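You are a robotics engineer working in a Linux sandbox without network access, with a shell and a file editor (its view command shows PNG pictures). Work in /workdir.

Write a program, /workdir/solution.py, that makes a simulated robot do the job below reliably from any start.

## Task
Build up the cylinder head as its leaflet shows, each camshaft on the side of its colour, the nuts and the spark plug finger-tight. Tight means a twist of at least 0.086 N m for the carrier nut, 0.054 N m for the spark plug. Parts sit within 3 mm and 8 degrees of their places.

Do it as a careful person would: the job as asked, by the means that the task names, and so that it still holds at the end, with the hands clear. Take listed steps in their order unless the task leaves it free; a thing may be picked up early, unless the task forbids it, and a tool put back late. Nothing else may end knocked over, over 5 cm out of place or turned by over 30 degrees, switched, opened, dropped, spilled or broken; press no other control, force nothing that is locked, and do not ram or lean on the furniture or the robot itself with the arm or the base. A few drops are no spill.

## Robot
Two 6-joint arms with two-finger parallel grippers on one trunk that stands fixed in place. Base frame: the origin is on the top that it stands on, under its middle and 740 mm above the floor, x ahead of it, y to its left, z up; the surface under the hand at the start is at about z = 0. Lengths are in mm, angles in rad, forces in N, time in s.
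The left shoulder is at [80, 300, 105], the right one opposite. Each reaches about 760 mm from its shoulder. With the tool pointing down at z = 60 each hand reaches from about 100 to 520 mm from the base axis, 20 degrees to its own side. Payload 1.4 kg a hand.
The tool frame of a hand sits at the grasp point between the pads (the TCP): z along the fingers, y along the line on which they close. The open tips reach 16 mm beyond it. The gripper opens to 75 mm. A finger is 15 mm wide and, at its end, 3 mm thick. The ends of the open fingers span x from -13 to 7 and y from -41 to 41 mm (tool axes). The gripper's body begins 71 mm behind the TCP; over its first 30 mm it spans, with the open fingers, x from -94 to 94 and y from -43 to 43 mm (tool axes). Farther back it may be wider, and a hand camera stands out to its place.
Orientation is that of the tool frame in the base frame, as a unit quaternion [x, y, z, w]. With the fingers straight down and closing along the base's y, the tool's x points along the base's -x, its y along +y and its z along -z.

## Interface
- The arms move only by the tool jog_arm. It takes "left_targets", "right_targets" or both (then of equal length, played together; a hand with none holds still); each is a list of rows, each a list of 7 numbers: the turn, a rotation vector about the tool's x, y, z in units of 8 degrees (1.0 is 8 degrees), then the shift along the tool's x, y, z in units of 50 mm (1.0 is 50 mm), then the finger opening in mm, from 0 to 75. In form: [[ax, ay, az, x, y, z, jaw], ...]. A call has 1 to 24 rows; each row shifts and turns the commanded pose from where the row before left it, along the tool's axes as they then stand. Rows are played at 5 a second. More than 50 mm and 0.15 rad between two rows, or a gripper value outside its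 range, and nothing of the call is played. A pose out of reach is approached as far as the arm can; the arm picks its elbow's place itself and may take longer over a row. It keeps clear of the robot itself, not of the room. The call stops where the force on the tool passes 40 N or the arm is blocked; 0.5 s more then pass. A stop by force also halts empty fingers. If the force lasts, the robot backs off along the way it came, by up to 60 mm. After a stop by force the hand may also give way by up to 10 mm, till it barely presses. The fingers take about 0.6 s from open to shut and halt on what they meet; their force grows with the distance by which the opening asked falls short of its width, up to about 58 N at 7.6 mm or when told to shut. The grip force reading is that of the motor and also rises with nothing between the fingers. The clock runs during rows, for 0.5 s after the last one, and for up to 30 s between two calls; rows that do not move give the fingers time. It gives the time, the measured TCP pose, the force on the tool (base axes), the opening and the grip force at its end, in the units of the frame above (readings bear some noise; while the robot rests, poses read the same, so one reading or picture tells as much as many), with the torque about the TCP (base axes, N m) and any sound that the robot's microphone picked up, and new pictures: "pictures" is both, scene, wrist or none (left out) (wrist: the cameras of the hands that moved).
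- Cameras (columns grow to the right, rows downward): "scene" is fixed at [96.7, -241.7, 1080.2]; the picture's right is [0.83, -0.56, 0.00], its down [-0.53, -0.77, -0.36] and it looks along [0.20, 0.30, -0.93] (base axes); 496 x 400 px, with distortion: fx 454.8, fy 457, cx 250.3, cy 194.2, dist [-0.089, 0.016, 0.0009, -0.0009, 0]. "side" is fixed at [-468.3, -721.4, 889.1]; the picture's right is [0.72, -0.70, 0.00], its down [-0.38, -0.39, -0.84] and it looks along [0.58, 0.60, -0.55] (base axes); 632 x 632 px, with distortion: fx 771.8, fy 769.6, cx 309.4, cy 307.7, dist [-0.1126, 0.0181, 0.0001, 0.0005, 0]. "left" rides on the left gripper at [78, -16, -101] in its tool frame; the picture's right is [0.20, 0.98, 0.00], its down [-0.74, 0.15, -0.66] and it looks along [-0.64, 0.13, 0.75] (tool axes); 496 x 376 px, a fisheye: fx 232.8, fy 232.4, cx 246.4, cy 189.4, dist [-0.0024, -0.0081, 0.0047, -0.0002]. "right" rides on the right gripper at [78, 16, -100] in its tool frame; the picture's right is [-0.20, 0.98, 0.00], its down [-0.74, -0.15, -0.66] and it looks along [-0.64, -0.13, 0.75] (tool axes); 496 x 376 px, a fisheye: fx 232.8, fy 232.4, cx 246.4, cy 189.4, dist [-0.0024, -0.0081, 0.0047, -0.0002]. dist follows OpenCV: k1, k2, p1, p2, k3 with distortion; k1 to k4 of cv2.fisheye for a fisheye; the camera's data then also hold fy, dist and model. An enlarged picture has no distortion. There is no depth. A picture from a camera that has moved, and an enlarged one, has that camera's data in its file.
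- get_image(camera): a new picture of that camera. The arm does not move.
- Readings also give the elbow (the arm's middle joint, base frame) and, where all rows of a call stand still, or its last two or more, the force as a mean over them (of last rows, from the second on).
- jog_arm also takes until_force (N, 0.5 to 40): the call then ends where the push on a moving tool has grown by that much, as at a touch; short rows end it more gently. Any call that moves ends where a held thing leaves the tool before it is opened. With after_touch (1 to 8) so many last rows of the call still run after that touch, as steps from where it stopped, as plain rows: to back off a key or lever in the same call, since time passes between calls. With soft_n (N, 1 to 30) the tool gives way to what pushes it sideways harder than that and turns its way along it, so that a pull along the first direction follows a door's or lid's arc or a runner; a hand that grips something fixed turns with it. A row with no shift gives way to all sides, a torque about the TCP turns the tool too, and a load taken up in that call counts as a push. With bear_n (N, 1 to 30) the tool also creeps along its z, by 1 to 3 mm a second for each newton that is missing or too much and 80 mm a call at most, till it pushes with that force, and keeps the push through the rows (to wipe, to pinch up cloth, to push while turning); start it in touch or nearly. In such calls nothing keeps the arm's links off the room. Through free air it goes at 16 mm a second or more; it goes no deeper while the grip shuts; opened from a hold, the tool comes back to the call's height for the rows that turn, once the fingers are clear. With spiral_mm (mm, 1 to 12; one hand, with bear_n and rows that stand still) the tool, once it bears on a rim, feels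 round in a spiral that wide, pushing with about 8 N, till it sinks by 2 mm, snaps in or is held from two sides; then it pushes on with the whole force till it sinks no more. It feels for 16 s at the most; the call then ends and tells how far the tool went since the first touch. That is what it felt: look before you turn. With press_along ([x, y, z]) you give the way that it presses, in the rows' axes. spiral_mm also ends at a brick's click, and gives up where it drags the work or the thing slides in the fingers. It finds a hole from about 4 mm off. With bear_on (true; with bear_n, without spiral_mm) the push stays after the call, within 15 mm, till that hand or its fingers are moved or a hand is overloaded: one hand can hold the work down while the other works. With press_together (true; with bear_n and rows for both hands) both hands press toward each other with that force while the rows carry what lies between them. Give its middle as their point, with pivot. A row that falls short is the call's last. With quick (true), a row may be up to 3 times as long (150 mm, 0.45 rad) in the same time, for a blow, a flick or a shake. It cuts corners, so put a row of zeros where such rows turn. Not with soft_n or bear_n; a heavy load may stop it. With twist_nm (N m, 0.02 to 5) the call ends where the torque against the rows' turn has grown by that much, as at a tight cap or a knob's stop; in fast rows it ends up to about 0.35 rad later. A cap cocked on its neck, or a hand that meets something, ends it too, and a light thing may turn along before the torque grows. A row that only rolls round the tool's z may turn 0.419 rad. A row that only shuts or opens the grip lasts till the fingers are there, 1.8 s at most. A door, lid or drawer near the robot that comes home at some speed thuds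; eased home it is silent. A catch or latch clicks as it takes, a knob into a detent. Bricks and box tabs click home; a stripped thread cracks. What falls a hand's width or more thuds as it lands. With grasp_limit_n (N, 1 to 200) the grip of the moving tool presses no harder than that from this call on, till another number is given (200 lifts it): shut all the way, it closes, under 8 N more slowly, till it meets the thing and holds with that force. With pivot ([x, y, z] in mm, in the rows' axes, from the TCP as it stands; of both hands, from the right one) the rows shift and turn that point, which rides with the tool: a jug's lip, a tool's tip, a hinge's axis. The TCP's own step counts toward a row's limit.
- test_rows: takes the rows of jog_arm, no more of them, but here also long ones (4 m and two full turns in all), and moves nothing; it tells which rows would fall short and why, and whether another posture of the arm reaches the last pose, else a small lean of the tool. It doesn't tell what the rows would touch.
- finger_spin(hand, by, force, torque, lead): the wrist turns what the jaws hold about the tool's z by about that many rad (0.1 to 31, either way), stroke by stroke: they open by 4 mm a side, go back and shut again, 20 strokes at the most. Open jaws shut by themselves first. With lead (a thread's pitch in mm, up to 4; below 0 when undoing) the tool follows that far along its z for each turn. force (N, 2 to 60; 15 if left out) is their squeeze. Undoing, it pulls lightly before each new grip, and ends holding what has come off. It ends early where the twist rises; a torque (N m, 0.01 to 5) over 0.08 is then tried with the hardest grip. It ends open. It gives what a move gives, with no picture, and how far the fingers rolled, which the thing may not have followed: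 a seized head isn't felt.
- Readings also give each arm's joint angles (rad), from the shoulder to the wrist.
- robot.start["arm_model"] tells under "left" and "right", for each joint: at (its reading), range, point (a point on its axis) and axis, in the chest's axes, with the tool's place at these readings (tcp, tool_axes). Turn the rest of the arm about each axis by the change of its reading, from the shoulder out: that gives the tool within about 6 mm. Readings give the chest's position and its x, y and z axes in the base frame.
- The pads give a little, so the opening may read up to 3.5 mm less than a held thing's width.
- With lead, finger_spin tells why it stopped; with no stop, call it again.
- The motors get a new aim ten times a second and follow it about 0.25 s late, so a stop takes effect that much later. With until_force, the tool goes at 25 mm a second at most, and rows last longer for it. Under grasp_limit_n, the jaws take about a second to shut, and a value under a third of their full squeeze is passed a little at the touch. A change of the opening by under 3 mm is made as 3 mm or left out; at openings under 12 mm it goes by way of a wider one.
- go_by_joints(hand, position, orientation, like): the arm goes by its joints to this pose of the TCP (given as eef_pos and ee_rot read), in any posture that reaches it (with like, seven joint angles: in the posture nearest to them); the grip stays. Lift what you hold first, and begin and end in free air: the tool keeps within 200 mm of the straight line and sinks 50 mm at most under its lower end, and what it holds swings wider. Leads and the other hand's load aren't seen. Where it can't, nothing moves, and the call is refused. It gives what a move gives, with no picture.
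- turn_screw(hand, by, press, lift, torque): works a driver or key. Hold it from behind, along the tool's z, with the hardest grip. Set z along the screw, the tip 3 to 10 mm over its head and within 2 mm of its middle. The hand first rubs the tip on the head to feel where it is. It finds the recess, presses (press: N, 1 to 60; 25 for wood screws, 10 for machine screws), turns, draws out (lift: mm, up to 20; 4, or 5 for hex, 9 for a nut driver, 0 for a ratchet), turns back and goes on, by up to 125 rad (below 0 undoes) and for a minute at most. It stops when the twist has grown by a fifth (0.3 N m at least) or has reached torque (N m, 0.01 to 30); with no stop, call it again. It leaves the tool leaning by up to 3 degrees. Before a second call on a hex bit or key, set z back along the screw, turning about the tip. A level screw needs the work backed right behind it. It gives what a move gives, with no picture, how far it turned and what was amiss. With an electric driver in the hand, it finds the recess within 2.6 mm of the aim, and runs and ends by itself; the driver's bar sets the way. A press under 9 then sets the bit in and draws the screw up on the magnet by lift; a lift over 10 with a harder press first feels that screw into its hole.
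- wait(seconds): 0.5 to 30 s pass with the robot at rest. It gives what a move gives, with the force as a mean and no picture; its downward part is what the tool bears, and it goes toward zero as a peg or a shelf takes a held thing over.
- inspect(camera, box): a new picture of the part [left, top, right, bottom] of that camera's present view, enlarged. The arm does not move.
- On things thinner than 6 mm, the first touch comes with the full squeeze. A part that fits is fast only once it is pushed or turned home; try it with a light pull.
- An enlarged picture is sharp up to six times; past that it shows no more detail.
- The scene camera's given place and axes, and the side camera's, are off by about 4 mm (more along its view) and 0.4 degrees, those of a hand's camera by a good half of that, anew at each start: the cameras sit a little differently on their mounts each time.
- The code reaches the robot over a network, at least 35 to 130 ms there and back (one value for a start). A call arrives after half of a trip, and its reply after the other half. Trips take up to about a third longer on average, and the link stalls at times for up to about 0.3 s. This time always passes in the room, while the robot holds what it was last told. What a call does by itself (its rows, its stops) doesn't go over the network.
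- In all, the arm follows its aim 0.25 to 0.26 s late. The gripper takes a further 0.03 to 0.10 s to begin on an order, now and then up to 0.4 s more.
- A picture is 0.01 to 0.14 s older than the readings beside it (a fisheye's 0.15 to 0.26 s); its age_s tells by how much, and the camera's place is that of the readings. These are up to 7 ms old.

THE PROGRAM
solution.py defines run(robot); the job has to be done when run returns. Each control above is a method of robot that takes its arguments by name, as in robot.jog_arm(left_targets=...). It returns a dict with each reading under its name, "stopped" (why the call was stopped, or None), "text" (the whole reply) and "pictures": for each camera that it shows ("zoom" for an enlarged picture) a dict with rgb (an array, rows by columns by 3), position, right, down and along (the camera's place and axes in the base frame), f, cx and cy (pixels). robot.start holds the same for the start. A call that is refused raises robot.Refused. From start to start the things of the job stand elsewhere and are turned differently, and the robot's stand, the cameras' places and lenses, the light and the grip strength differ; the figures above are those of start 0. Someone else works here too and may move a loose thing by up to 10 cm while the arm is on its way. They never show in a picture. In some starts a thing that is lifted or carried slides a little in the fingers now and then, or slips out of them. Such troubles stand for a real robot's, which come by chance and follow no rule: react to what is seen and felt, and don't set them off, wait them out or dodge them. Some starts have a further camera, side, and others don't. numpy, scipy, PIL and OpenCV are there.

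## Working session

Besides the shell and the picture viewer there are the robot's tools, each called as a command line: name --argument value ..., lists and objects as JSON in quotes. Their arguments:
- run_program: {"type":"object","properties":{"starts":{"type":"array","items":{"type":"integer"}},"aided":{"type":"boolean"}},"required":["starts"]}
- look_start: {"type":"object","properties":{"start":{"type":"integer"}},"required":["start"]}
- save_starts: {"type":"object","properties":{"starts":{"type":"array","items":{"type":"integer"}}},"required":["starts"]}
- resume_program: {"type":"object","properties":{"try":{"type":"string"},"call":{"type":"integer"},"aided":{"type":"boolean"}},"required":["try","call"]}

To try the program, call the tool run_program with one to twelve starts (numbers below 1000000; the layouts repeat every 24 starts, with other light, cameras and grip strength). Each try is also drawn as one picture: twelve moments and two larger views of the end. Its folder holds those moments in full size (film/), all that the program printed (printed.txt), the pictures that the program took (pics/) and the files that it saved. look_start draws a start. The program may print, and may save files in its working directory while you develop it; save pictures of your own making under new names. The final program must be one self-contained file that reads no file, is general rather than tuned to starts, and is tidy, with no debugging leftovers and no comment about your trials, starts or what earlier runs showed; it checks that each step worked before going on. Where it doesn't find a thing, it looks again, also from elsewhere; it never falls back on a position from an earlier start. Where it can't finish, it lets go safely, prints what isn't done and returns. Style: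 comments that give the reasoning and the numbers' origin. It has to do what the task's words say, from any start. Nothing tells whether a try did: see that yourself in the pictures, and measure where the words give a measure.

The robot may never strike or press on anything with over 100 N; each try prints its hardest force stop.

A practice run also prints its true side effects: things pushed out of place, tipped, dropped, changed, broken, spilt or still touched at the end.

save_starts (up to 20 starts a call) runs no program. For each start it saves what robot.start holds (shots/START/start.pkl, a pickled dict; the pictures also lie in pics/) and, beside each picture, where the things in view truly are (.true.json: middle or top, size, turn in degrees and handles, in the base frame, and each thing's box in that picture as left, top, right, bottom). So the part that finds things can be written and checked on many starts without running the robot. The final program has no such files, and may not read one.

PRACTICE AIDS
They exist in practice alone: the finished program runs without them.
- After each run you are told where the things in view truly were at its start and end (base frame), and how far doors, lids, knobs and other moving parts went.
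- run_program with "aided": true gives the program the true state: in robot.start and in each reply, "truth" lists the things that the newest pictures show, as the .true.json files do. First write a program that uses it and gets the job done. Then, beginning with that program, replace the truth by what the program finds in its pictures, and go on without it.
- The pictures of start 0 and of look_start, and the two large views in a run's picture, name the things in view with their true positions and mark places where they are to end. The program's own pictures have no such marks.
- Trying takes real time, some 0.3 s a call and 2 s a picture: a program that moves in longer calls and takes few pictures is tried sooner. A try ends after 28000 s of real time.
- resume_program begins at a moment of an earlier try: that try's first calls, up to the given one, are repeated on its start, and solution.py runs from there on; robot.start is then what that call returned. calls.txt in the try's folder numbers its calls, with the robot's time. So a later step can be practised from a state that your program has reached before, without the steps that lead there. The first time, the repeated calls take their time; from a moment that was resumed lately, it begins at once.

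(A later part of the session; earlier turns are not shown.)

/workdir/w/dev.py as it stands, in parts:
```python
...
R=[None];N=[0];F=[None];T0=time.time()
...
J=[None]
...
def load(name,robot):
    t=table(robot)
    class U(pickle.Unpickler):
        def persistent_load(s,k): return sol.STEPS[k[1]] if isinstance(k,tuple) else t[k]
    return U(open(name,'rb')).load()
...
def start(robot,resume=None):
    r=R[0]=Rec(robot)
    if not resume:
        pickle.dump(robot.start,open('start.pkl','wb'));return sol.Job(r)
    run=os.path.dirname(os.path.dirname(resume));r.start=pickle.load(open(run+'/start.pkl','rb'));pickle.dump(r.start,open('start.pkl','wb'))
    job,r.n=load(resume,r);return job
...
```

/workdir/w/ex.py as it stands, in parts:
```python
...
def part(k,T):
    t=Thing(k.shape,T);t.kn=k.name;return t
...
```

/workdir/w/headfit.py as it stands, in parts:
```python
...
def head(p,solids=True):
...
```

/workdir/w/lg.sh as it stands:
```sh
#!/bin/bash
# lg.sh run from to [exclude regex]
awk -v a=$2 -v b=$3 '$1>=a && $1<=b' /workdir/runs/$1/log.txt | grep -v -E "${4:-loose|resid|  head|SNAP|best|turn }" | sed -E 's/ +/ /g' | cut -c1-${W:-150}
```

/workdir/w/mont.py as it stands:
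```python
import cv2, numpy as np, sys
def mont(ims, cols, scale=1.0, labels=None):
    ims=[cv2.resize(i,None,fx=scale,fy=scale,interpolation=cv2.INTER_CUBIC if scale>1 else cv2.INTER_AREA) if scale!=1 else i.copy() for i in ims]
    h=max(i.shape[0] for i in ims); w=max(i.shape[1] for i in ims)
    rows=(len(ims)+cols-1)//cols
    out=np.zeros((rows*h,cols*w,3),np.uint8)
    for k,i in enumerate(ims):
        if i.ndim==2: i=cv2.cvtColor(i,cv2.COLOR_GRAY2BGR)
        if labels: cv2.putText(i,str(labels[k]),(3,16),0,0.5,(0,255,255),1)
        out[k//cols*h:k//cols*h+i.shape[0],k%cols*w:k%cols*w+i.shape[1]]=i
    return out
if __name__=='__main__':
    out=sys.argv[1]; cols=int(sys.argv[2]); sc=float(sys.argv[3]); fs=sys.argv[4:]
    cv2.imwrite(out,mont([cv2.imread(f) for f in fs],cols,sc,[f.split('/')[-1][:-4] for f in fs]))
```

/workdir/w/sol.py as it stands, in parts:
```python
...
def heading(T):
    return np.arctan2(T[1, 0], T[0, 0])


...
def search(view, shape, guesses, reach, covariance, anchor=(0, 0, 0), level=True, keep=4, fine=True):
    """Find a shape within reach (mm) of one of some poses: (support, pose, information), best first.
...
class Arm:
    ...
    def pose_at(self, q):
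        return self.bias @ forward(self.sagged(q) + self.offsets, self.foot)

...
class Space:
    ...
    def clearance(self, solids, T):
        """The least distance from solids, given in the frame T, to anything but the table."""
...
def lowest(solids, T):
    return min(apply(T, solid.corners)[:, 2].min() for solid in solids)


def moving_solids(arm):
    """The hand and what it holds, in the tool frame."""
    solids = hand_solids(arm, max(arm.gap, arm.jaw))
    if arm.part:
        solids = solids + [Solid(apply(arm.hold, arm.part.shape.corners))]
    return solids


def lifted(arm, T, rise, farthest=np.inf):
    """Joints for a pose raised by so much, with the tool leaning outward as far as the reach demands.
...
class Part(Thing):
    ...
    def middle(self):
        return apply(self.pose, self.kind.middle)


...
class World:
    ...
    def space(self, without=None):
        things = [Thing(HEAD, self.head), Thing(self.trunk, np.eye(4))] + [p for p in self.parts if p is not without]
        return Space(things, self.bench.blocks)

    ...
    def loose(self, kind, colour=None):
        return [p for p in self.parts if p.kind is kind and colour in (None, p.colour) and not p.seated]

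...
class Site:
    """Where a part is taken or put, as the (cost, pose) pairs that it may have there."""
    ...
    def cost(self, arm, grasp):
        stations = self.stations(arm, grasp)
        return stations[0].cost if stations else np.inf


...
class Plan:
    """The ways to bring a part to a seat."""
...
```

```bash
cd /workdir/w; cat > P <<'EOF'
#!/bin/bash
# run a python snippet from stdin with sol's names, and snap(run,n) to load a job offline
cd /workdir/w; { cat <<'X'
import dev,sys,pickle,os,time,glob,sol
from sol import *
class Rb:
    class Refused(Exception): pass
    def test_rows(s,**k): return {'text':'every row'}
def snap(run,n):
    r=Rb();r.start=pickle.load(open(f'/workdir/runs/{run}/start.pkl','rb'));r.n=0;r.truth=None;dev.R[0]=r
    job=dev.load(f'/workdir/runs/{run}/snap/{n}.pkl',r)[0];dev.J[0]=job;return job
sol.stuck=lambda *a:None
sol.log=lambda *a:None
sol.show=lambda *a:None
X
cat; } > /workdir/w/_p.py; python _p.py "$@"
EOF
chmod +x P; ./P <<'EOF'
for n in ('stuck602','stuck613'):
    job=snap('034_start10',n);arm,goal,space=job.stuck
    solids=moving_solids(arm)
    def room(q):
        T=arm.pose_at(q);return min(space.clearance(solids,T),lowest(solids,T))
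    print([(q.round(2).tolist(),arm.pose_at(q)[:3,3].round(),round(room(q),1)) for q in (arm.q,goal)])
    T=arm.pose_at(goal);print(T.round(2).tolist())
    for z in range(0,240,20):
        q=lifted(arm,T,z);print(z,None if q is None else (arm.pose_at(q)[:3,3].round(),round(room(q),1)),end=';')
    print()
print([(p.kind.name,p.middle.round()) for p in job.world.parts if not p.seated])
EOF
```

```text
[([0.11, 0.14, 1.58, 1.25, -0.34, -1.44], array([389., 342., 149.]), np.float64(11.8)), ([0.3, -0.31, 2.28, 1.21, 0.19, -1.33], array([229., 271.,  86.]), np.float64(19.2))]
[[0.07, -1.0, 0.01, 229.41], [-0.99, -0.08, -0.13, 271.26], [0.13, 0.0, -0.99, 85.71], [0.0, 0.0, 0.0, 1.0]]
0 (array([229., 271.,  86.]), np.float64(19.2));20 (array([259., 266., 106.]), np.float64(-0.1));40 (array([287., 262., 126.]), np.float64(13.0));60 (array([287., 262., 146.]), 20.0);80 (array([287., 262., 166.]), 20.0);100 (array([287., 262., 186.]), 20.0);120 (array([287., 262., 206.]), 20.0);140 (array([287., 262., 226.]), 20.0);160 (array([287., 262., 246.]), 20.0);180 (array([287., 262., 266.]), 20.0);200 (array([287., 262., 286.]), 20.0);220 (array([287., 262., 306.]), 20.0);
[([0.11, 0.26, 1.2, 1.51, -0.34, -1.44], array([407., 342., 206.]), 20.0), ([0.3, -0.31, 2.28, 1.21, 0.19, -1.33], array([229., 271.,  86.]), np.float64(19.2))]
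[[0.07, -1.0, 0.01, 229.41], [-0.99, -0.08, -0.13, 271.26], [0.13, 0.0, -0.99, 85.71], [0.0, 0.0, 0.0, 1.0]]
0 (array([229., 271.,  86.]), np.float64(19.2));20 (array([259., 266., 106.]), np.float64(-0.1));40 (array([287., 262., 126.]), np.float64(13.0));60 (array([287., 262., 146.]), 20.0);80 (array([287., 262., 166.]), 20.0);100 (array([287., 262., 186.]), 20.0);120 (array([287., 262., 206.]), 20.0);140 (array([287., 262., 226.]), 20.0);160 (array([287., 262., 246.]), 20.0);180 (array([287., 262., 266.]), 20.0);200 (array([287., 262., 286.]), 20.0);220 (array([287., 262., 306.]), 20.0);
[('camshaft', array([229., 277.,  17.])), ('camshaft rest', array([413., 562.,  10.])), ('carrier', array([163., 157.,   9.])), ('plug stand', array([474., 223.,  12.])), ('nut', array([284., 151.,   6.])), ('nut', array([500., 365.,   6.])), ('nut', array([430., 168.,   6.])), ('carrier', array([105., 443.,   9.])), ('nut', array([477., 446.,   5.]))]
```

```bash
cd /workdir/w; grep -n -E "STEP|fetch|deliver|TROUB" ../runs/034_start1/log.txt | awk -F: '{print $2}' | sed -n '/STEP 9/,$p' | head -14; ./lg.sh 034_start1 599 690 'loose|resid|  head|SNAP|best|turn |  z |load|risen' | head -40
```

```text
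563 STEP 9 carrier
563  fetch carrier [349. -64. 9.] left grasp 1 1.82 4.70
577  deliver seat 2.91 0.00 0.02
599 STEP 10 carrier
599  fetch carrier [575. -218. 9.] right grasp 2 2.49 15.09
627  deliver [203. -4. 0.] 0.96 0.00 -0.00
653  fetch carrier [203. -4. 9.] right grasp 0 0.87 13.24
665  deliver [203. -4. 0.] 0.83 0.00 -0.00
683  fetch carrier [203. -4. 9.] right grasp 0 0.87 13.24
696  deliver [203. -4. 0.] 0.83 0.00 -0.00
714  fetch carrier [203. -4. 9.] right grasp 0 0.87 13.24
727  deliver [203. -4. 0.] 0.83 0.00 -0.00
747  fetch carrier [203. -4. 9.] right grasp 0 0.87 13.24
758  deliver [203. -4. 0.] 0.83 0.00 -0.00
599 part 0.78 [0.18 0.79 0.15] [-0.26 0.04 0. ] | T [0. -51. 107.] off [-0.2 0.1 0.1] tilt 0/0
599 confirm carrier [-0.08 0.77 0.21] 0.42
599 STEP 10 carrier
599 fetch carrier [575. -218. 9.] right grasp 2 2.49 15.09
607 part 0.73 [-1.08 -0.88 -2.89] [-0.03 0.01 -0.26] | T [213. -294. 9.] off [1.5 0.7 2.9] tilt 0/0
615 part 0.66 [-0.25 0.22 0.17] [-0.01 -0.04 -0.03] | T [213. -294. 9.] off [1.8 0.5 -0.1] tilt 0/0
624 grasp [1.09 0.44 1.44] gap 16.80 56.80
626 held 0.77 0.76 16.80 [0.2 -0.02 0.06 -0.01 0.03 -0.21] | T [210. -296. 24.] off [2. -0.4 0.2] tilt 1/1
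627 deliver [203. -4. 0.] 0.96 0.00 -0.00
631 held 0.82 0.81 16.80 [0.15 -0.02 -0.24 0.19 0.28 0.06] | T [-163. -84. 24.] off [1.7 -0.6 0.7] tilt 2/2
653 fetch carrier [203. -4. 9.] right grasp 0 0.87 13.24
656 part 0.72 [1.67 0.09 0.02] [-0.06 -0.08 0.05] | T [-158. -80. 9.] off [0.3 -0.1 0.1] tilt 0/0
659 part 0.72 [0.37 0.4 0.28] [0.03 -0.09 -0.09] | T [-158. -80. 9.] off [-0. -0.5 -0.2] tilt 0/0
662 grasp [-0.53 0.7 -0.45] gap 16.50 56.90
664 held 0.75 0.71 16.50 [0.39 -0.08 -0.31 -0.14 0.42 0.06] | T [-158. -82. 20.] off [1.1 0.3 -0.7] tilt 1/2
665 deliver [203. -4. 0.] 0.83 0.00 -0.00
668 held 0.77 0.77 16.50 [0.07 -0. -0.06 -0.15 0.17 -0.02] | T [-161. -84. 21.] off [0.4 -0.4 -0.5] tilt 1/2
683 fetch carrier [203. -4. 9.] right grasp 0 0.87 13.24
686 part 0.74 [0.85 -0.97 0.17] [-0.11 -0.09 0.04] | T [-160. -81. 9.] off [-0.9 -0. -0.1] tilt 0/0
689 part 0.70 [-0.92 0.84 0.27] [0.02 -0.1 -0.02] | T [-160. -81. 9.] off [0.1 -0.9 -0.2] tilt 0/0
```

```bash
cd /workdir/w; python - <<'EOF'
import pickle
f=open('/workdir/runs/034_start1/rec.pkl','rb')
while True:
    try: n,name,k,r=pickle.load(f)
    except EOFError: break
    if 632<n<655 and name=='test_rows': print(n,name,len(list(k.values())[0]),r['text'][:230].replace('\n',' / '))
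EOF
ls ../runs/034_start1/snap
```

```text
645 test_rows 16 left hand would fall short: row 8, 9, 10, 11, 12, 13, 14, 15, 16 (row 8: the arm would meet the other arm; short by 105.0 mm and 0.367 rad; no clear posture reaches the last pose from here; it does with the tool turned by [0.035, 
646 test_rows 16 left hand would fall short: row 8, 9, 10, 11, 12, 13, 14, 15, 16 (row 8: the arm would meet the other arm; short by 103.0 mm and 0.367 rad; no clear posture reaches the last pose from here; it does with the tool turned by [0.035, 
647 test_rows 16 left hand would fall short: row 8, 9, 10, 11, 12, 13, 14, 15, 16 (row 8: the arm would meet the other arm; short by 105.0 mm and 0.367 rad; no clear posture reaches the last pose from here; it does with the tool turned by [0.035, 
648 test_rows 16 left hand would fall short: row 8, 9, 10, 11, 12, 13, 14, 15, 16 (row 8: the arm would meet the other arm; short by 103.0 mm and 0.367 rad; no clear posture reaches the last pose from here; it does with the tool turned by [0.035, 
649 test_rows 16 left hand would fall short: row 8, 9, 10, 11, 12, 13, 14, 15, 16 (row 8: the arm would meet the other arm; short by 103.0 mm and 0.367 rad; no clear posture reaches the last pose from here; it does with the tool turned by [-0.175,
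650 test_rows 16 left hand would fall short: row 8, 9, 10, 11, 12, 13, 14, 15, 16 (row 8: the arm would meet the other arm; short by 101.0 mm and 0.367 rad; no clear posture reaches the last pose from here; it does with the tool turned by [0.017, 
651 test_rows 16 every row is in reach
652 test_rows 16 left hand would fall short: row 8, 9, 10, 11, 12, 13, 14, 15, 16 (row 8: the arm would meet the other arm; short by 106.0 mm and 0.384 rad; no clear posture reaches the last pose from here)
653 test_rows 16 every row is in reach
654 test_rows 7 every row is in reach
106.pkl
138.pkl
198.pkl
235.pkl
382.pkl
410.pkl
457.pkl
510.pkl
563.pkl
599.pkl
62.pkl
```

```bash
cd /workdir/w; ./P <<'EOF'
for run,n in (('034_start13',589),('034_start3',469),('034_start19',492),('034_start12',445)):
    job=snap(run,n);w=job.world;kind,col,seat=STEPS[7];part=w.loose(kind,col)[0];arm=job.arms[0]
    plan=Plan(w,job.arms,part,w.head@seat)
    site=Site(w,part,[(0.0,part.pose)],True,20.0)
    print(run,part.middle.round(),round(heading(part.pose)/DEG),w.head[:2,3].round())
    for k in range(168,204):
        g=kind.grasps[k];a,b=site.cost(arm,g),plan.goal.cost(arm,g)
        if min(a,b)<99: print(f'{k}:{g.cost:.1f}/{a:.1f}/{b:.1f}',end=' ')
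        if k%12==11: print()
EOF
```

```text
034_start13 [461. 299.  34.] -11 [362.  83.]
168:0.0/1.6/inf 169:0.2/1.9/inf 170:0.4/2.7/inf 171:0.0/1.6/inf 172:0.2/1.6/inf 173:0.4/1.8/inf 174:1.5/1.6/inf 175:1.7/1.7/inf 176:1.9/2.1/inf 177:1.5/1.5/inf 178:1.7/1.6/inf 
180:0.0/2.0/inf 181:0.2/inf/3.7 182:0.4/inf/2.3 183:0.0/2.6/inf 184:0.2/2.0/inf 185:0.4/2.0/inf 186:1.5/2.1/inf 187:1.7/2.6/inf 188:1.9/inf/4.2 189:1.5/2.1/inf 190:1.7/2.0/inf 

034_start3 [507. 260.  34.] -3 [369.  83.]
168:0.0/1.9/inf 169:0.2/2.0/inf 170:0.4/2.3/inf 171:0.0/2.0/inf 172:0.2/2.0/inf 173:0.4/2.3/inf 174:1.5/3.3/inf 175:1.7/2.0/inf 176:1.9/2.2/inf 177:1.5/1.9/inf 178:1.7/2.1/inf 179:1.9/2.4/inf 
181:0.2/inf/2.9 182:0.4/inf/2.2 187:1.7/inf/6.3 188:1.9/inf/4.2 

034_start19 [499. 325.  34.] -9 [364. 138.]
168:0.0/2.0/inf 169:0.2/2.3/inf 170:0.4/3.4/inf 171:0.0/2.1/inf 172:0.2/1.9/inf 173:0.4/2.1/inf 174:1.5/2.0/inf 175:1.7/2.0/inf 176:1.9/2.5/inf 177:1.5/1.8/inf 178:1.7/1.9/inf 179:1.9/2.1/inf 
182:0.4/inf/2.6 188:1.9/inf/4.3 

034_start12 [479. 608.  34.] -1 [362. 378.]
173:0.4/2.9/inf 178:1.7/2.6/inf 179:1.9/2.5/inf 
180:0.0/inf/3.2 184:0.2/inf/4.7 185:0.4/inf/4.1 189:1.5/inf/3.3 190:1.7/inf/2.5 191:1.9/3.6/2.6 
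```

```bash
cd /workdir/w; for s in 1 10 22 6; do echo == $s; sed -n '/STEP 7/,/STEP 9/p' ../runs/034_start$s/log.txt | grep -E "fetch|grasp|held|dip|TRUE|confirm|TROUB|  z |load " | grep -v "no clear" | sed -E 's/ +/ /g' | awk '{if($2=="z"){last=$0}else{if(last)print last;last="";print}}' | cut -c1-140 | head -${N:-32}; done
```

```text
== 1
457 fetch camshaft [437. 270. 34.] left grasp 181 1.56 4.20
473 grasp [-0.14 1.22 -0.28] gap 27.30 56.50
474 load [0. -16.47 -12.76 7. 0. 0. ]
475 held 0.62 0.46 27.30 [0.3 -0.07 -1.26 0.21 0.71 -0.18] | T [72. 193. 52.] off [2.6 1.1 1.6] tilt 1/2
479 held 0.59 0.60 27.30 [-0.03 0.09 0.03 -0.14 0.04 -0.11] | T [36. 9. 128.] off [-0.1 0.3 0.5] tilt 0/1
503 dip 4.00 [-0.68 -0.57 2.48] | T [38. 9. 102.] off [0.6 0.6 1.4] tilt 1/1
506 z -6.50 [0.34 -0.23 -0.89] [0.0, -0.3, 0.8] | T [38. 9. 98.] off [-0.3 0.2 0.9] tilt 0/1
506 unload [4.13 -18.17 -12.55 3.43 0.16 0.73] [-1.8 1.36 0.69 2.45 -1.02 -0.44]
507 TRUE blue [402.0, 89.0, 98.0] 6
510 confirm camshaft [-0.06 -1.01 -1.14] 4.94
510 fetch camshaft [353. 274. 34.] left grasp 168 0.98 2.65
517 grasp [0.07 -0.97 -0.82] gap 27.50 57.30
518 load [0. -27. -18.16 -4.16 0. 0. ]
519 held 0.49 0.37 27.50 [0.83 -0.02 0.17 -1.24 0.4 -0.22] | T [-19. 198. 48.] off [0.8 1.3 3.2] tilt 3/4
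523 held 0.56 0.44 27.50 [0.25 0.08 -1.44 -1.28 -0.18 -0.23] | T [-41. 6. 134.] off [0.1 0.6 1.7] tilt 1/2
536 dip 4.00 [0.02 0.35 4.93] | T [-38. 10. 104.] off [0. 0.7 0.9] tilt 2/1
540 z -10.00 [0.47 0.28 2.91] [1.9, -4.2, 8.0] | T [-38. 10. 102.] off [-0.5 0.7 1. ] tilt 3/1
541 held 0.51 0.36 27.50 [0.23 -0.16 -0.11 2.32 1.68 0.63] | T [-38. 10. 102.] off [-0.3 0.5 1.3] tilt 3/3
542 TROUBLE the camshaft did not go in
544 held 0.50 0.48 27.50 [-0.02 -0.01 -0.06 -0.77 0.07 0. ] | T [-38. 8. 114.] off [-0.4 0.7 1.2] tilt 2/0
557 dip 4.00 [-0.42 -0.37 7.18] | T [-38. 9. 107.] off [0.4 0.4 1.7] tilt 2/1
559 z -3.00 [-0.41 -0.41 0.13] [4.2, -2.2, -0.9] | T [-38. 9. 99.] off [0.4 0.4 0.9] tilt 3/0
559 unload [-1.52 -30.79 -14.3 -1.69 -27.97 0.09] [-1.18 8.26 3.12 1.59 0.59 -1.87]
560 TRUE red [327.0, 89.0, 98.0] 3
563 confirm camshaft [-0.36 0.59 -0.15] 3.66
== 10
533 fetch camshaft [453. 576. 34.] left grasp 191 2.93 7.26
545 grasp [0.32 -0.14 -0.77] gap 27.30 50.90
546 load [0. -17.32 -18.46 1.46 0. 0. ]
547 held 0.61 0.43 27.30 [-0.59 -0.08 -0.42 -0.3 0.4 0.28] | T [98. 208. 46.] off [0.7 -1.3 -1.6] tilt 3/3
551 held 0.18 0.13 27.30 [3.47 -0.48 8.23 -0.72 0.43 0.59] | T [39. 9. 121.] off [-0.9 -0.7 0.6] tilt 17/2
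592 dip 4.00 [-0.47 1.41 8.05] | T [38. 9. 103.] off [0.6 -1.4 -3.1] tilt 5/1
596 z -10.00 [0.14 1.16 1.92] [3.3, -1.8, 7.5] | T [38. 8. 98.] off [-0.1 -2.2 -2. ] tilt 0/1
597 held 0.67 0.31 27.00 [0.66 0.05 0.84 0.03 0.11 -0.03] | T [38. 8. 98.] off [-0.1 -1.9 -0.9] tilt 0/1
597 unload [1.48 -21.49 -4.06 -12.46 -3.49 1.82] [-1.17 -5.61 9.47 8.42 0.01 0.64]
598 TRUE blue [403.0, 388.0, 98.0] 4
601 confirm camshaft [-0.33 -0.26 0.65] 3.57
602 fetch camshaft [229. 277. 17.] left grasp 180 1.09 3.59
604 fetch camshaft [229. 277. 17.] left grasp 180 1.09 3.59
606 fetch camshaft [229. 277. 17.] left grasp 180 1.09 3.59
608 fetch camshaft [229. 277. 17.] left grasp 180 1.09 3.59
610 fetch camshaft [229. 277. 17.] left grasp 180 1.09 3.59
612 fetch camshaft [229. 277. 17.] left grasp 180 1.09 3.59
613 fetch camshaft [229. 277. 17.] left grasp 180 1.09 3.59
614 fetch camshaft [229. 277. 17.] left grasp 180 1.09 3.59
615 fetch camshaft [229. 277. 17.] left grasp 180 1.09 3.59
616 fetch camshaft [229. 277. 17.] left grasp 180 1.09 3.59
617 fetch camshaft [229. 277. 17.] left grasp 180 1.09 3.59
618 fetch camshaft [229. 277. 17.] left grasp 180 1.09 3.59
619 fetch camshaft [229. 277. 17.] left grasp 180 1.09 3.59
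620 fetch camshaft [229. 277. 17.] left grasp 180 1.09 3.59
621 fetch camshaft [229. 277. 17.] left grasp 180 1.09 3.59
622 fetch camshaft [229. 277. 17.] left grasp 180 1.09 3.59
623 fetch camshaft [229. 277. 17.] left grasp 180 1.09 3.59
624 fetch camshaft [229. 277. 17.] left grasp 180 1.09 3.59
625 fetch camshaft [229. 277. 17.] left grasp 180 1.09 3.59
626 fetch camshaft [229. 277. 17.] left grasp 180 1.09 3.59
627 fetch camshaft [229. 277. 17.] left grasp 180 1.09 3.59
== 22
436 fetch camshaft [213. 107. 17.] left grasp 182 0.88 3.64
439 TROUBLE the camshaft is not where it was
444 fetch camshaft [217. 108. 20.] left grasp 182 1.81 4.57
455 grasp [0.44 0.82 -0.06] gap 27.40 55.10
456 load [0. -10.06 -18.82 -5.85 0. 0. ]
457 held 0.52 0.31 27.40 [-0.03 -0.16 -1.25 1.05 0.22 -0.24] | T [-148. 34. 43.] off [-0.7 0.9 0.5] tilt 4/4
462 held 0.57 0.54 27.40 [0.06 0.02 -0.13 -0.11 -0.14 0.02] | T [41. 17. 131.] off [0.3 0.5 0.1] tilt 1/1
479 dip 4.00 [-0.26 0.66 4.52] | T [38. 10. 103.] off [0.2 0.3 0.4] tilt 1/1
483 z -10.00 [-0.05 -0.4 3.95] [2.6, 1.6, 7.8] | T [38. 10. 102.] off [0.1 1.4 0.2] tilt 3/1
484 held 0.66 0.19 27.40 [0.39 -0.21 -0.82 -0.12 4.26 0.2 ] | T [38. 10. 102.] off [0.3 0.7 0.5] tilt 3/3
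485 TROUBLE the camshaft did not go in
487 held 0.63 0.64 27.40 [-0.03 -0.04 0.07 0.23 0.04 0.01] | T [38. 12. 110.] off [0.8 0.6 0.8] tilt 1/2
494 dip 4.00 [-0.44 -0.79 4.44] | T [38. 9. 103.] off [0.4 0.8 0.5] tilt 1/1
496 z -3.00 [-0.84 -1.62 0.18] [0.3, -1.7, 1.6] | T [38. 9. 99.] off [0.8 1.6 0.9] tilt 0/1
496 unload [-5.89 -17.79 -16.59 -11.17 21.67 -2.42] [3.08 7.47 2.17 2.93 -0.06 1.66]
497 TRUE blue [403.0, 89.0, 98.0] 2
500 TROUBLE the camshaft is not where it was
== 6
581 fetch camshaft [437. 282. 34.] left grasp 181 1.55 4.26
593 grasp [0.29 0.21 -0.74] gap 27.30 56.00
594 STOPPED stopped in row 7 (left hand): the held thing left the tool; the commanded pose is now the measured one
594 TROUBLE the left arm was stopped: stopped in row 7 (left hand): the held thing left the tool; the commanded pose is now the measured one
601 fetch camshaft [437. 282. 34.] left grasp 181 1.56 4.31
604 fetch camshaft [434. 277. 31.] left grasp 156 1.34 13.46
613 grasp [0.18 0.18 -0.87] gap 27.30 56.20
614 load [0. -20.72 -23.01 0.58 0. 0. ]
615 held 0.55 0.45 27.30 [-0.06 0.23 -0.16 -0.46 0.3 0.53] | T [60. 198. 46.] off [2.7 -0.8 0.6] tilt 20/20
```

```bash
cd /workdir/w; ./lg.sh 034_start19 492 530 | head -24; echo; ./lg.sh 034_start22 435 446; ./lg.sh 034_start22 496 503 'loose|resid|SNAP|turn '; ls ../runs/034_start22/dbg | sed -n '/^043[6-9]/p;/^0500/p'
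```

```text
492 part 0.83 [2.31 0.05 0.34] [-0.37 -0.31 0. ] | T [0. 52. 99.] off [-1.3 -0.4 0.2] tilt 0/1
492 confirm dowel [0.18 -0.11 0.28] 0.49
492 STEP 7 camshaft
492 fetch camshaft [499. 325. 34.] left grasp 168 1.98 16.64
500 part 0.53 [-0.84 -1.54 -1.34] [0.32 2.64 -0.46] | T [136. 185. 34.] off [0.2 -0.4 1.9] tilt 0/3
503 part 0.57 [0.42 -0.97 -0.66] [0.53 -0.65 0.48] | T [136. 185. 34.] off [-0.2 0.6 2.5] tilt 0/2
505 TROUBLE the fingers landed on something by the camshaft
506 fetch camshaft [499. 323. 32.] left grasp 168 1.98 16.64
509 part 0.53 [-0.61 2.52 1.26] [0.4 -0.05 0.1 ] | T [136. 185. 34.] off [0.4 -2. 1.3] tilt 0/2
512 part 0.51 [0.72 -1.89 -1.34] [-1.05 0.92 -0.34] | T [136. 185. 34.] off [-0.3 -0.1 2.6] tilt 0/3
518 grasp [-0.05 0.52 0.03] gap 27.60 53.70
519 load [0. -16.32 -13.19 -20.53 0. 0. ]
520 held 0.56 0.31 27.60 [-0.52 0.11 -0.78 -0.9 -0.15 -0.34] | T [126. 184. 49.] off [0.2 0.6 2. ] tilt 3/5
520 deliver [498. 316. 34.] 1.76 0.00 24.00
524 FINAL {}
524 END FAIL e "/workdir/w/sol.py", line 2255, in deliver

435 part 0.82 [-0.38 0.24 0.1 ] [-0.01 0.2 0. ] | T [0. 52. 99.] off [-0.6 0.5 -0.1] tilt 0/0
435 confirm dowel [0.05 -0.01 0.52] 0.34
435 STEP 7 camshaft
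436 fetch camshaft [213. 107. 17.] left grasp 182 0.88 3.64
439 part 0.35 [5.75 -1.59 3.27] [-1.25 -160.09 3.39] | T [-143. 27. 23.] off [-4. 1. 3.3] tilt 2/160
439 TROUBLE the camshaft is not where it was
443 look left [198. 99. 11.] 55.62
443 found camshaft blue [217. 108. 20.] 0.39 0.95
444 fetch camshaft [217. 108. 20.] left grasp 182 1.81 4.57
496 z -3.00 [-0.84 -1.62 0.18] [0.3, -1.7, 1.6] | T [38. 9. 99.] off [0.8 1.6 0.9] tilt 0/1
496 unload [-5.89 -17.79 -16.59 -11.17 21.67 -2.42] [3.08 7.47 2.17 2.93 -0.06 1.66]
497 TRUE blue [403.0, 89.0, 98.0] 2
498 risen [0.32 1.14 35.89]
499 head 0.76 266 [-0.25 0.45 -0.11]
500 best [(-6, 0.33), (2, 0.37), (0, 0.32), (172, 0.3), (-171, 0.3), (116, 0.27), (133, 0.28), (125, 0.31), (-174, 0.29), (174, 0.27)]
500 part 0.37 [1.11 1.59 0.11] [0.45 1.25 -0.03] | T [38. 9. 98.] off [-0.3 0. -0.3] tilt 2/2
500 TROUBLE the camshaft is not where it was
0439_part.jpg
0500_part.jpg
```

```bash
cd /workdir/w; python mont.py /tmp/m.jpg 2 0.9 ../runs/034_start22/dbg/0439_part.jpg ../runs/034_start22/dbg/0500_part.jpg ../runs/034_start19/dbg/0503_part.jpg ../runs/034_start12/dbg/0467_held.jpg; python -c "
import cv2;print(cv2.imread('/tmp/m.jpg').shape)"
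```

```text
(1072, 1072, 3)
```

View /tmp/m.jpg

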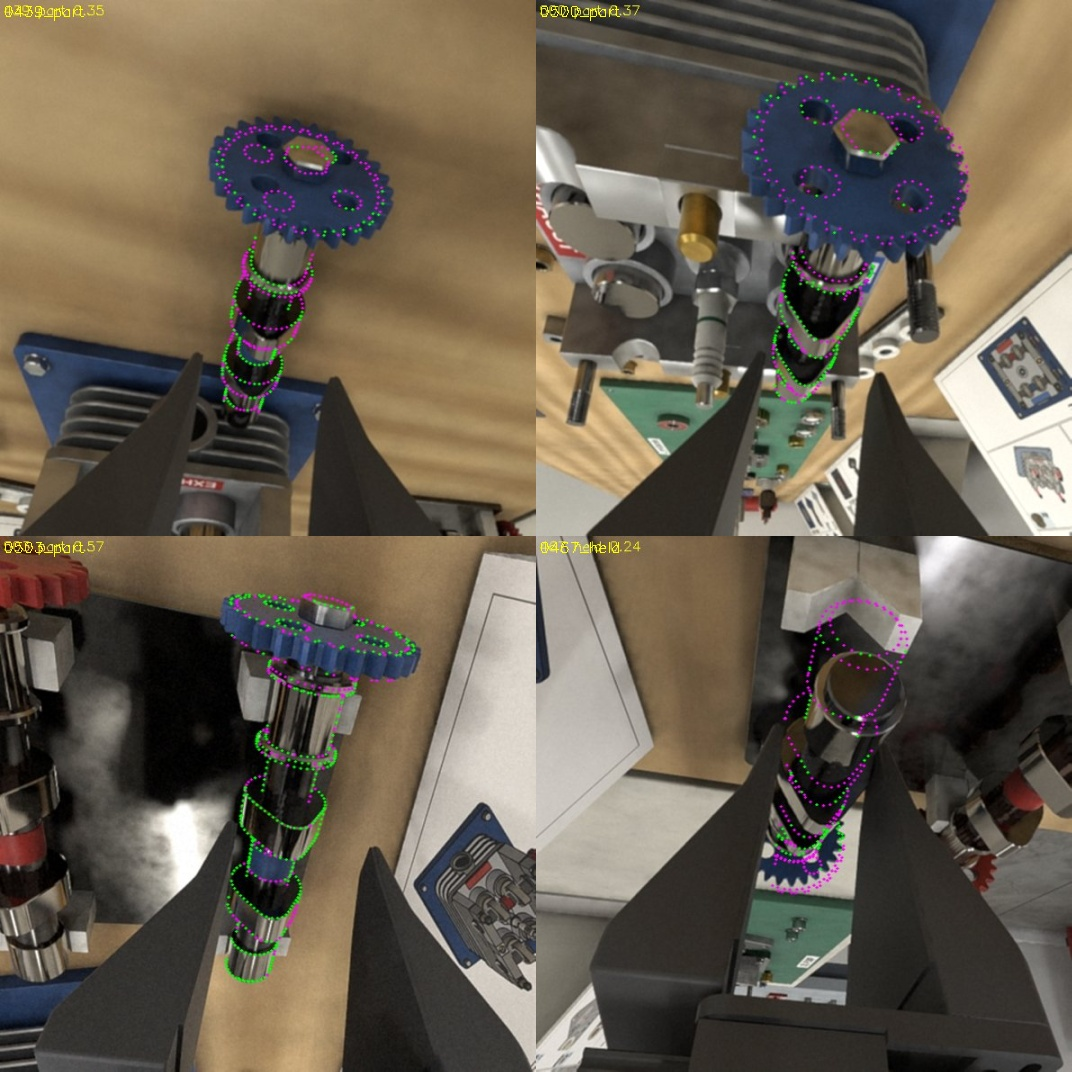

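```bash
cd /workdir/runs; grep -l -i -E "left the tool|slipped" */log.txt; for d in 02[0-9]* 03*; do [ -f $d/log.txt ] && echo -n "$d:$(grep -c ' grasp \[' $d/log.txt) "; done; echo; grep -h -E " held " 03*/log.txt | python3 -c "
import sys,re
for l in sys.stdin:
    m=re.search(r'\[([^\]]*)\]',l);v=[float(x) for x in m[1].split()]
    if max(map(abs,v[:3]))>2.2 : print(re.sub(' +',' ',l.strip())[:120])
" | head -30
```

```text
034_start6/log.txt
026_start0:0 026_start12:0 026_start8:0 027_start0:4 027_start8:5 028_start0:9 028_start4:11 028_start8:5 028_start9:12 029_start8:1 030_start9:1 031_start9:3 032_start9:3 033_start9:5 034_start1:26 034_start10:8 034_start12:11 034_start13:9 034_start19:8 034_start22:8 034_start3:8 034_start6:9 
1172 held 0.86 0.86 12.10 [-1.4 0.3 2.3 0. -1.8 0.2] | T [-208. -3. 29.] off [-1.5 0.9 2.8] tilt 1/3
551 held 0.18 0.13 27.30 [3.47 -0.48 8.23 -0.72 0.43 0.59] | T [39. 9. 121.] off [-0.9 -0.7 0.6] tilt 17/2
224 held 0.81 0.58 9.50 [0.26 -0.09 2.27 -0.23 -1.01 0.06] | T [64. -271. 66.] off [0.5 -1.3 0.9] tilt 1/1
467 held 0.24 0.17 27.40 [3.32 0.03 8.31 0.76 0.28 -0.6 ] | T [115. 230. 47.] off [-0.6 -0.3 2.4] tilt 11/1
496 held 0.28 0.13 27.40 [3.51 -0.44 8.16 1.35 0.12 -0.92] | T [36. 9. 106.] off [-2.4 -0.7 3.4] tilt 12/12
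498 held 0.28 0.15 27.40 [3.43 -0.61 8.06 1.08 0.22 -0.92] | T [36. 9. 106.] off [-1.6 -0.4 3.8] tilt 12/12
535 held 0.32 0.14 27.40 [3.75 -0.59 8.9 5.21 0.34 -2.2 ] | T [37. 10. 107.] off [-2.2 0.5 3.9] tilt 11/3
382 held 0.84 0.13 24.40 [0.38 0.34 3.06 -0.19 -0.01 0.03] | T [-39. 21. 107.] off [-0.7 1.2 1.5] tilt 2/1Traceback (most recent call last):
  File "<string>", line 4, in <module>
    m=re.search(r'\[([^\]]*)\]',l);v=[float(x) for x in m[1].split()]
                                                        ~^^^
TypeError: 'NoneType' object is not subscriptable
```

```bash
cd /workdir/w; grep -h -B3 "landed" ../runs/034_start6/log.txt | sed -E 's/ +/ /g' | cut -c1-130; cat > rr.py <<'EOF'
import pickle,sys
f=open(f'/workdir/runs/{sys.argv[1]}/rec.pkl','rb');a,b=int(sys.argv[2]),int(sys.argv[3]);h=sys.argv[4] if len(sys.argv)>4 else 'left'
while True:
    try: n,name,k,r=pickle.load(f)
    except EOFError: break
    if a<=n<=b and h+'_eef_pos' in r and name!='inspect': print(n,name[:5],len(k.get(h+'_targets',[])),r[h+'_eef_pos'],r[h+'_ft_force'],r[h+'_finger_gap'],r[h+'_joint angles'])
EOF
python rr.py 034_start19 502 516; ./lg.sh 034_start13 183 260 'loose|resid|SNAP|turn |head|held|load|part|risen' | head -30
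```

```text
86 fetch tappet [504. 156. 11.] left grasp 6 2.17 6.16
90 part 0.96 [-3.89 -1.66 -1.6 ] [0.07 -0.07 -0. ] | T [134. 75. 11.] off [2.8 1.9 1.9] tilt 0/0
92 part 0.98 [0.05 0.48 -0.28] [0.05 -0.17 0. ] | T [134. 75. 11.] off [2.7 1.4 0.6] tilt 0/0
93 TROUBLE the fingers landed on something by the tappet
--
153 fetch tappet [508. 215. 11.] left grasp 1 1.60 5.11
157 part 0.89 [-3.02 -0.71 -0.48] [0.28 0.12 -0. ] | T [137. 133. 11.] off [1.3 -0.1 0.9] tilt 0/0
162 part 0.90 [0.22 -0.82 -0.71] [0.14 -0.08 0. ] | T [137. 133. 11.] off [1.1 0.7 1.1] tilt 0/0
164 TROUBLE the fingers landed on something by the tappet
502 jog_a 4 [504.7, 325.0, 69.4] [-5.7, -0.7, -1.2] 39.6 [0.028, 0.571, 0.0, 1.312, 1.166, 1.538, -1.735]
504 jog_a 4 [505.2, 323.7, 69.3] [-4.4, 1.2, -0.8] 39.6 [0.03, 0.571, 0.0, 1.311, 1.166, 1.531, -1.733]
505 jog_a 10 [505.7, 322.6, 40.0] [-0.3, 0.0, 1.1] 39.6 [0.038, 0.569, 0.0, 1.435, 1.023, 1.548, -1.738]
506 jog_a 8 [504.7, 322.4, 58.6] [-2.2, 0.8, -3.1] 39.6 [0.038, 0.571, 0.0, 1.356, 1.119, 1.546, -1.738]
508 jog_a 8 [501.7, 328.9, 86.9] [8.1, -0.9, 1.9] 39.6 [0.024, 0.552, 0.0, 1.274, 1.22, 1.548, -1.733]
510 jog_a 6 [502.9, 324.1, 70.7] [4.7, -1.1, 0.5] 39.6 [0.037, 0.55, 0.0, 1.342, 1.145, 1.553, -1.738]
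511 jog_a 4 [503.2, 325.5, 71.3] [1.1, -0.1, 0.0] 39.6 [0.037, 0.55, 0.0, 1.34, 1.141, 1.562, -1.723]
513 jog_a 4 [504.0, 324.5, 70.8] [-1.2, 0.0, -0.4] 39.6 [0.037, 0.552, 0.0, 1.339, 1.143, 1.553, -1.742]
514 jog_a 4 [504.3, 322.9, 70.7] [-2.1, 0.5, 0.5] 39.6 [0.038, 0.552, 0.0, 1.339, 1.145, 1.55, -1.742]
515 jog_a 4 [504.0, 325.2, 67.5] [-2.0, -0.6, 0.5] 39.6 [0.026, 0.557, 0.0, 1.34, 1.143, 1.532, -1.749]
516 jog_a 10 [503.6, 327.2, 37.4] [-2.9, -0.1, 1.7] 39.6 [0.024, 0.581, 0.0, 1.421, 1.044, 1.538, -1.742]
183 confirm tappet [0.01 -0.01 -0.07] 0.12
183 STEP 3 tappet
184 fetch tappet [251. 256. 11.] left grasp 6 2.92 6.47
193 grasp [0.74 0.38 0.67] gap 24.40 59.00
195 deliver seat 4.72 0.00 -0.06
207 aim [-0.2 -0.49 0.02] [-0.29 -0.49 1.4 ]
213 aim [0.38 -0.39 0.57] [-0.22 -0.68 1.42]
217 aim [0.48 0.23 0.7 ] [0.07 -0.25 -0.42]
219 aim [0.1 0.17 0.6 ] [-0.1 -0.26 0.21]
220 dip 13.00 [-0.62 0.63 13.28] | T [-38. 19. 86.] off [0.4 -0.4 -0.3] tilt 1/1
221 z 9.50 [-0.57 -0.05 8.47] [2.2, -2.2, -0.1] | T [-38. 20. 82.] off [0.6 1. 0.5] tilt 0/0
222 z 6.00 [-0.26 0.01 5.09] [-1.2, 1.9, -0.6] | T [-38. 20. 78.] off [0.3 1. -0.1] tilt 0/0
223 z 2.50 [-0.53 -0.32 3.45] [0.2, -0.2, 1.4] | T [-38. 20. 77.] off [0.5 1.4 0.5] tilt 0/0
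224 z -1.00 [0.4 0.1 2.43] [2.6, -3.2, 2.6] | T [-38. 19. 76.] off [-0.4 -0.1 0.6] tilt 0/0
225 z -4.50 [0. -0.56 2.58] [3.3, -2.5, 7.4] | T [-38. 19. 76.] off [0.1 0.6 0.4] tilt 0/0
226 z -8.00 [0.16 -0.54 2.61] [2.9, -4.1, 10.2] | T [-38. 19. 76.] off [-0.1 0.5 0.4] tilt 0/0
227 z -11.50 [0.26 -0.54 2.36] [2.0, -4.6, 11.9] | T [-38. 19. 76.] off [-0.2 0.5 0.6] tilt 1/1
229 TROUBLE the tappet did not go in
229 deliver seat 4.75 0.00 -0.06
234 aim [0.5 -1.3 -0.03] [-0.47 -0.52 0.28]
237 aim [0.22 -0.72 0.29] [-0.37 -0.61 0.74]
240 aim [-0.05 0.01 0.45] [-0.38 -0.33 0.03]
241 dip 13.00 [-0.28 0.21 13.99] | T [-38. 19. 87.] off [0.1 0. 0. ] tilt 1/2
242 z 9.50 [0.58 -0.4 8.4 ] [3.3, -3.3, 0.8] | T [-38. 19. 82.] off [-0.6 0.4 0.6] tilt 0/0
243 z 6.00 [0.41 -0.7 6.02] [2.5, -2.2, 0.5] | T [-38. 19. 79.] off [-0.4 0.7 -0. ] tilt 0/0
244 z 2.50 [0.49 -0.13 3.43] [2.9, -3.8, 0.8] | T [-38. 19. 77.] off [-0.5 0.1 0.6] tilt 0/0
245 z -1.00 [0.44 -0.67 2.16] [-0.1, -1.0, 5.6] | T [-38. 19. 76.] off [-0.4 0.7 0.8] tilt 0/0
246 z -4.50 [0.57 -0.18 2.11] [1.7, -3.3, 7.8] | T [-38. 19. 76.] off [-0.5 0.2 0.9] tilt 0/0
247 z -8.00 [0.43 -0.58 2.16] [3.7, -4.1, 10.7] | T [-38. 19. 76.] off [-0.4 0.6 0.8] tilt 0/0
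248 z -11.50 [0.46 -0.84 2.16] [0.6, -3.4, 11.4] | T [-38. 19. 76.] off [-0.3 0.8 0.8] tilt 1/1
```

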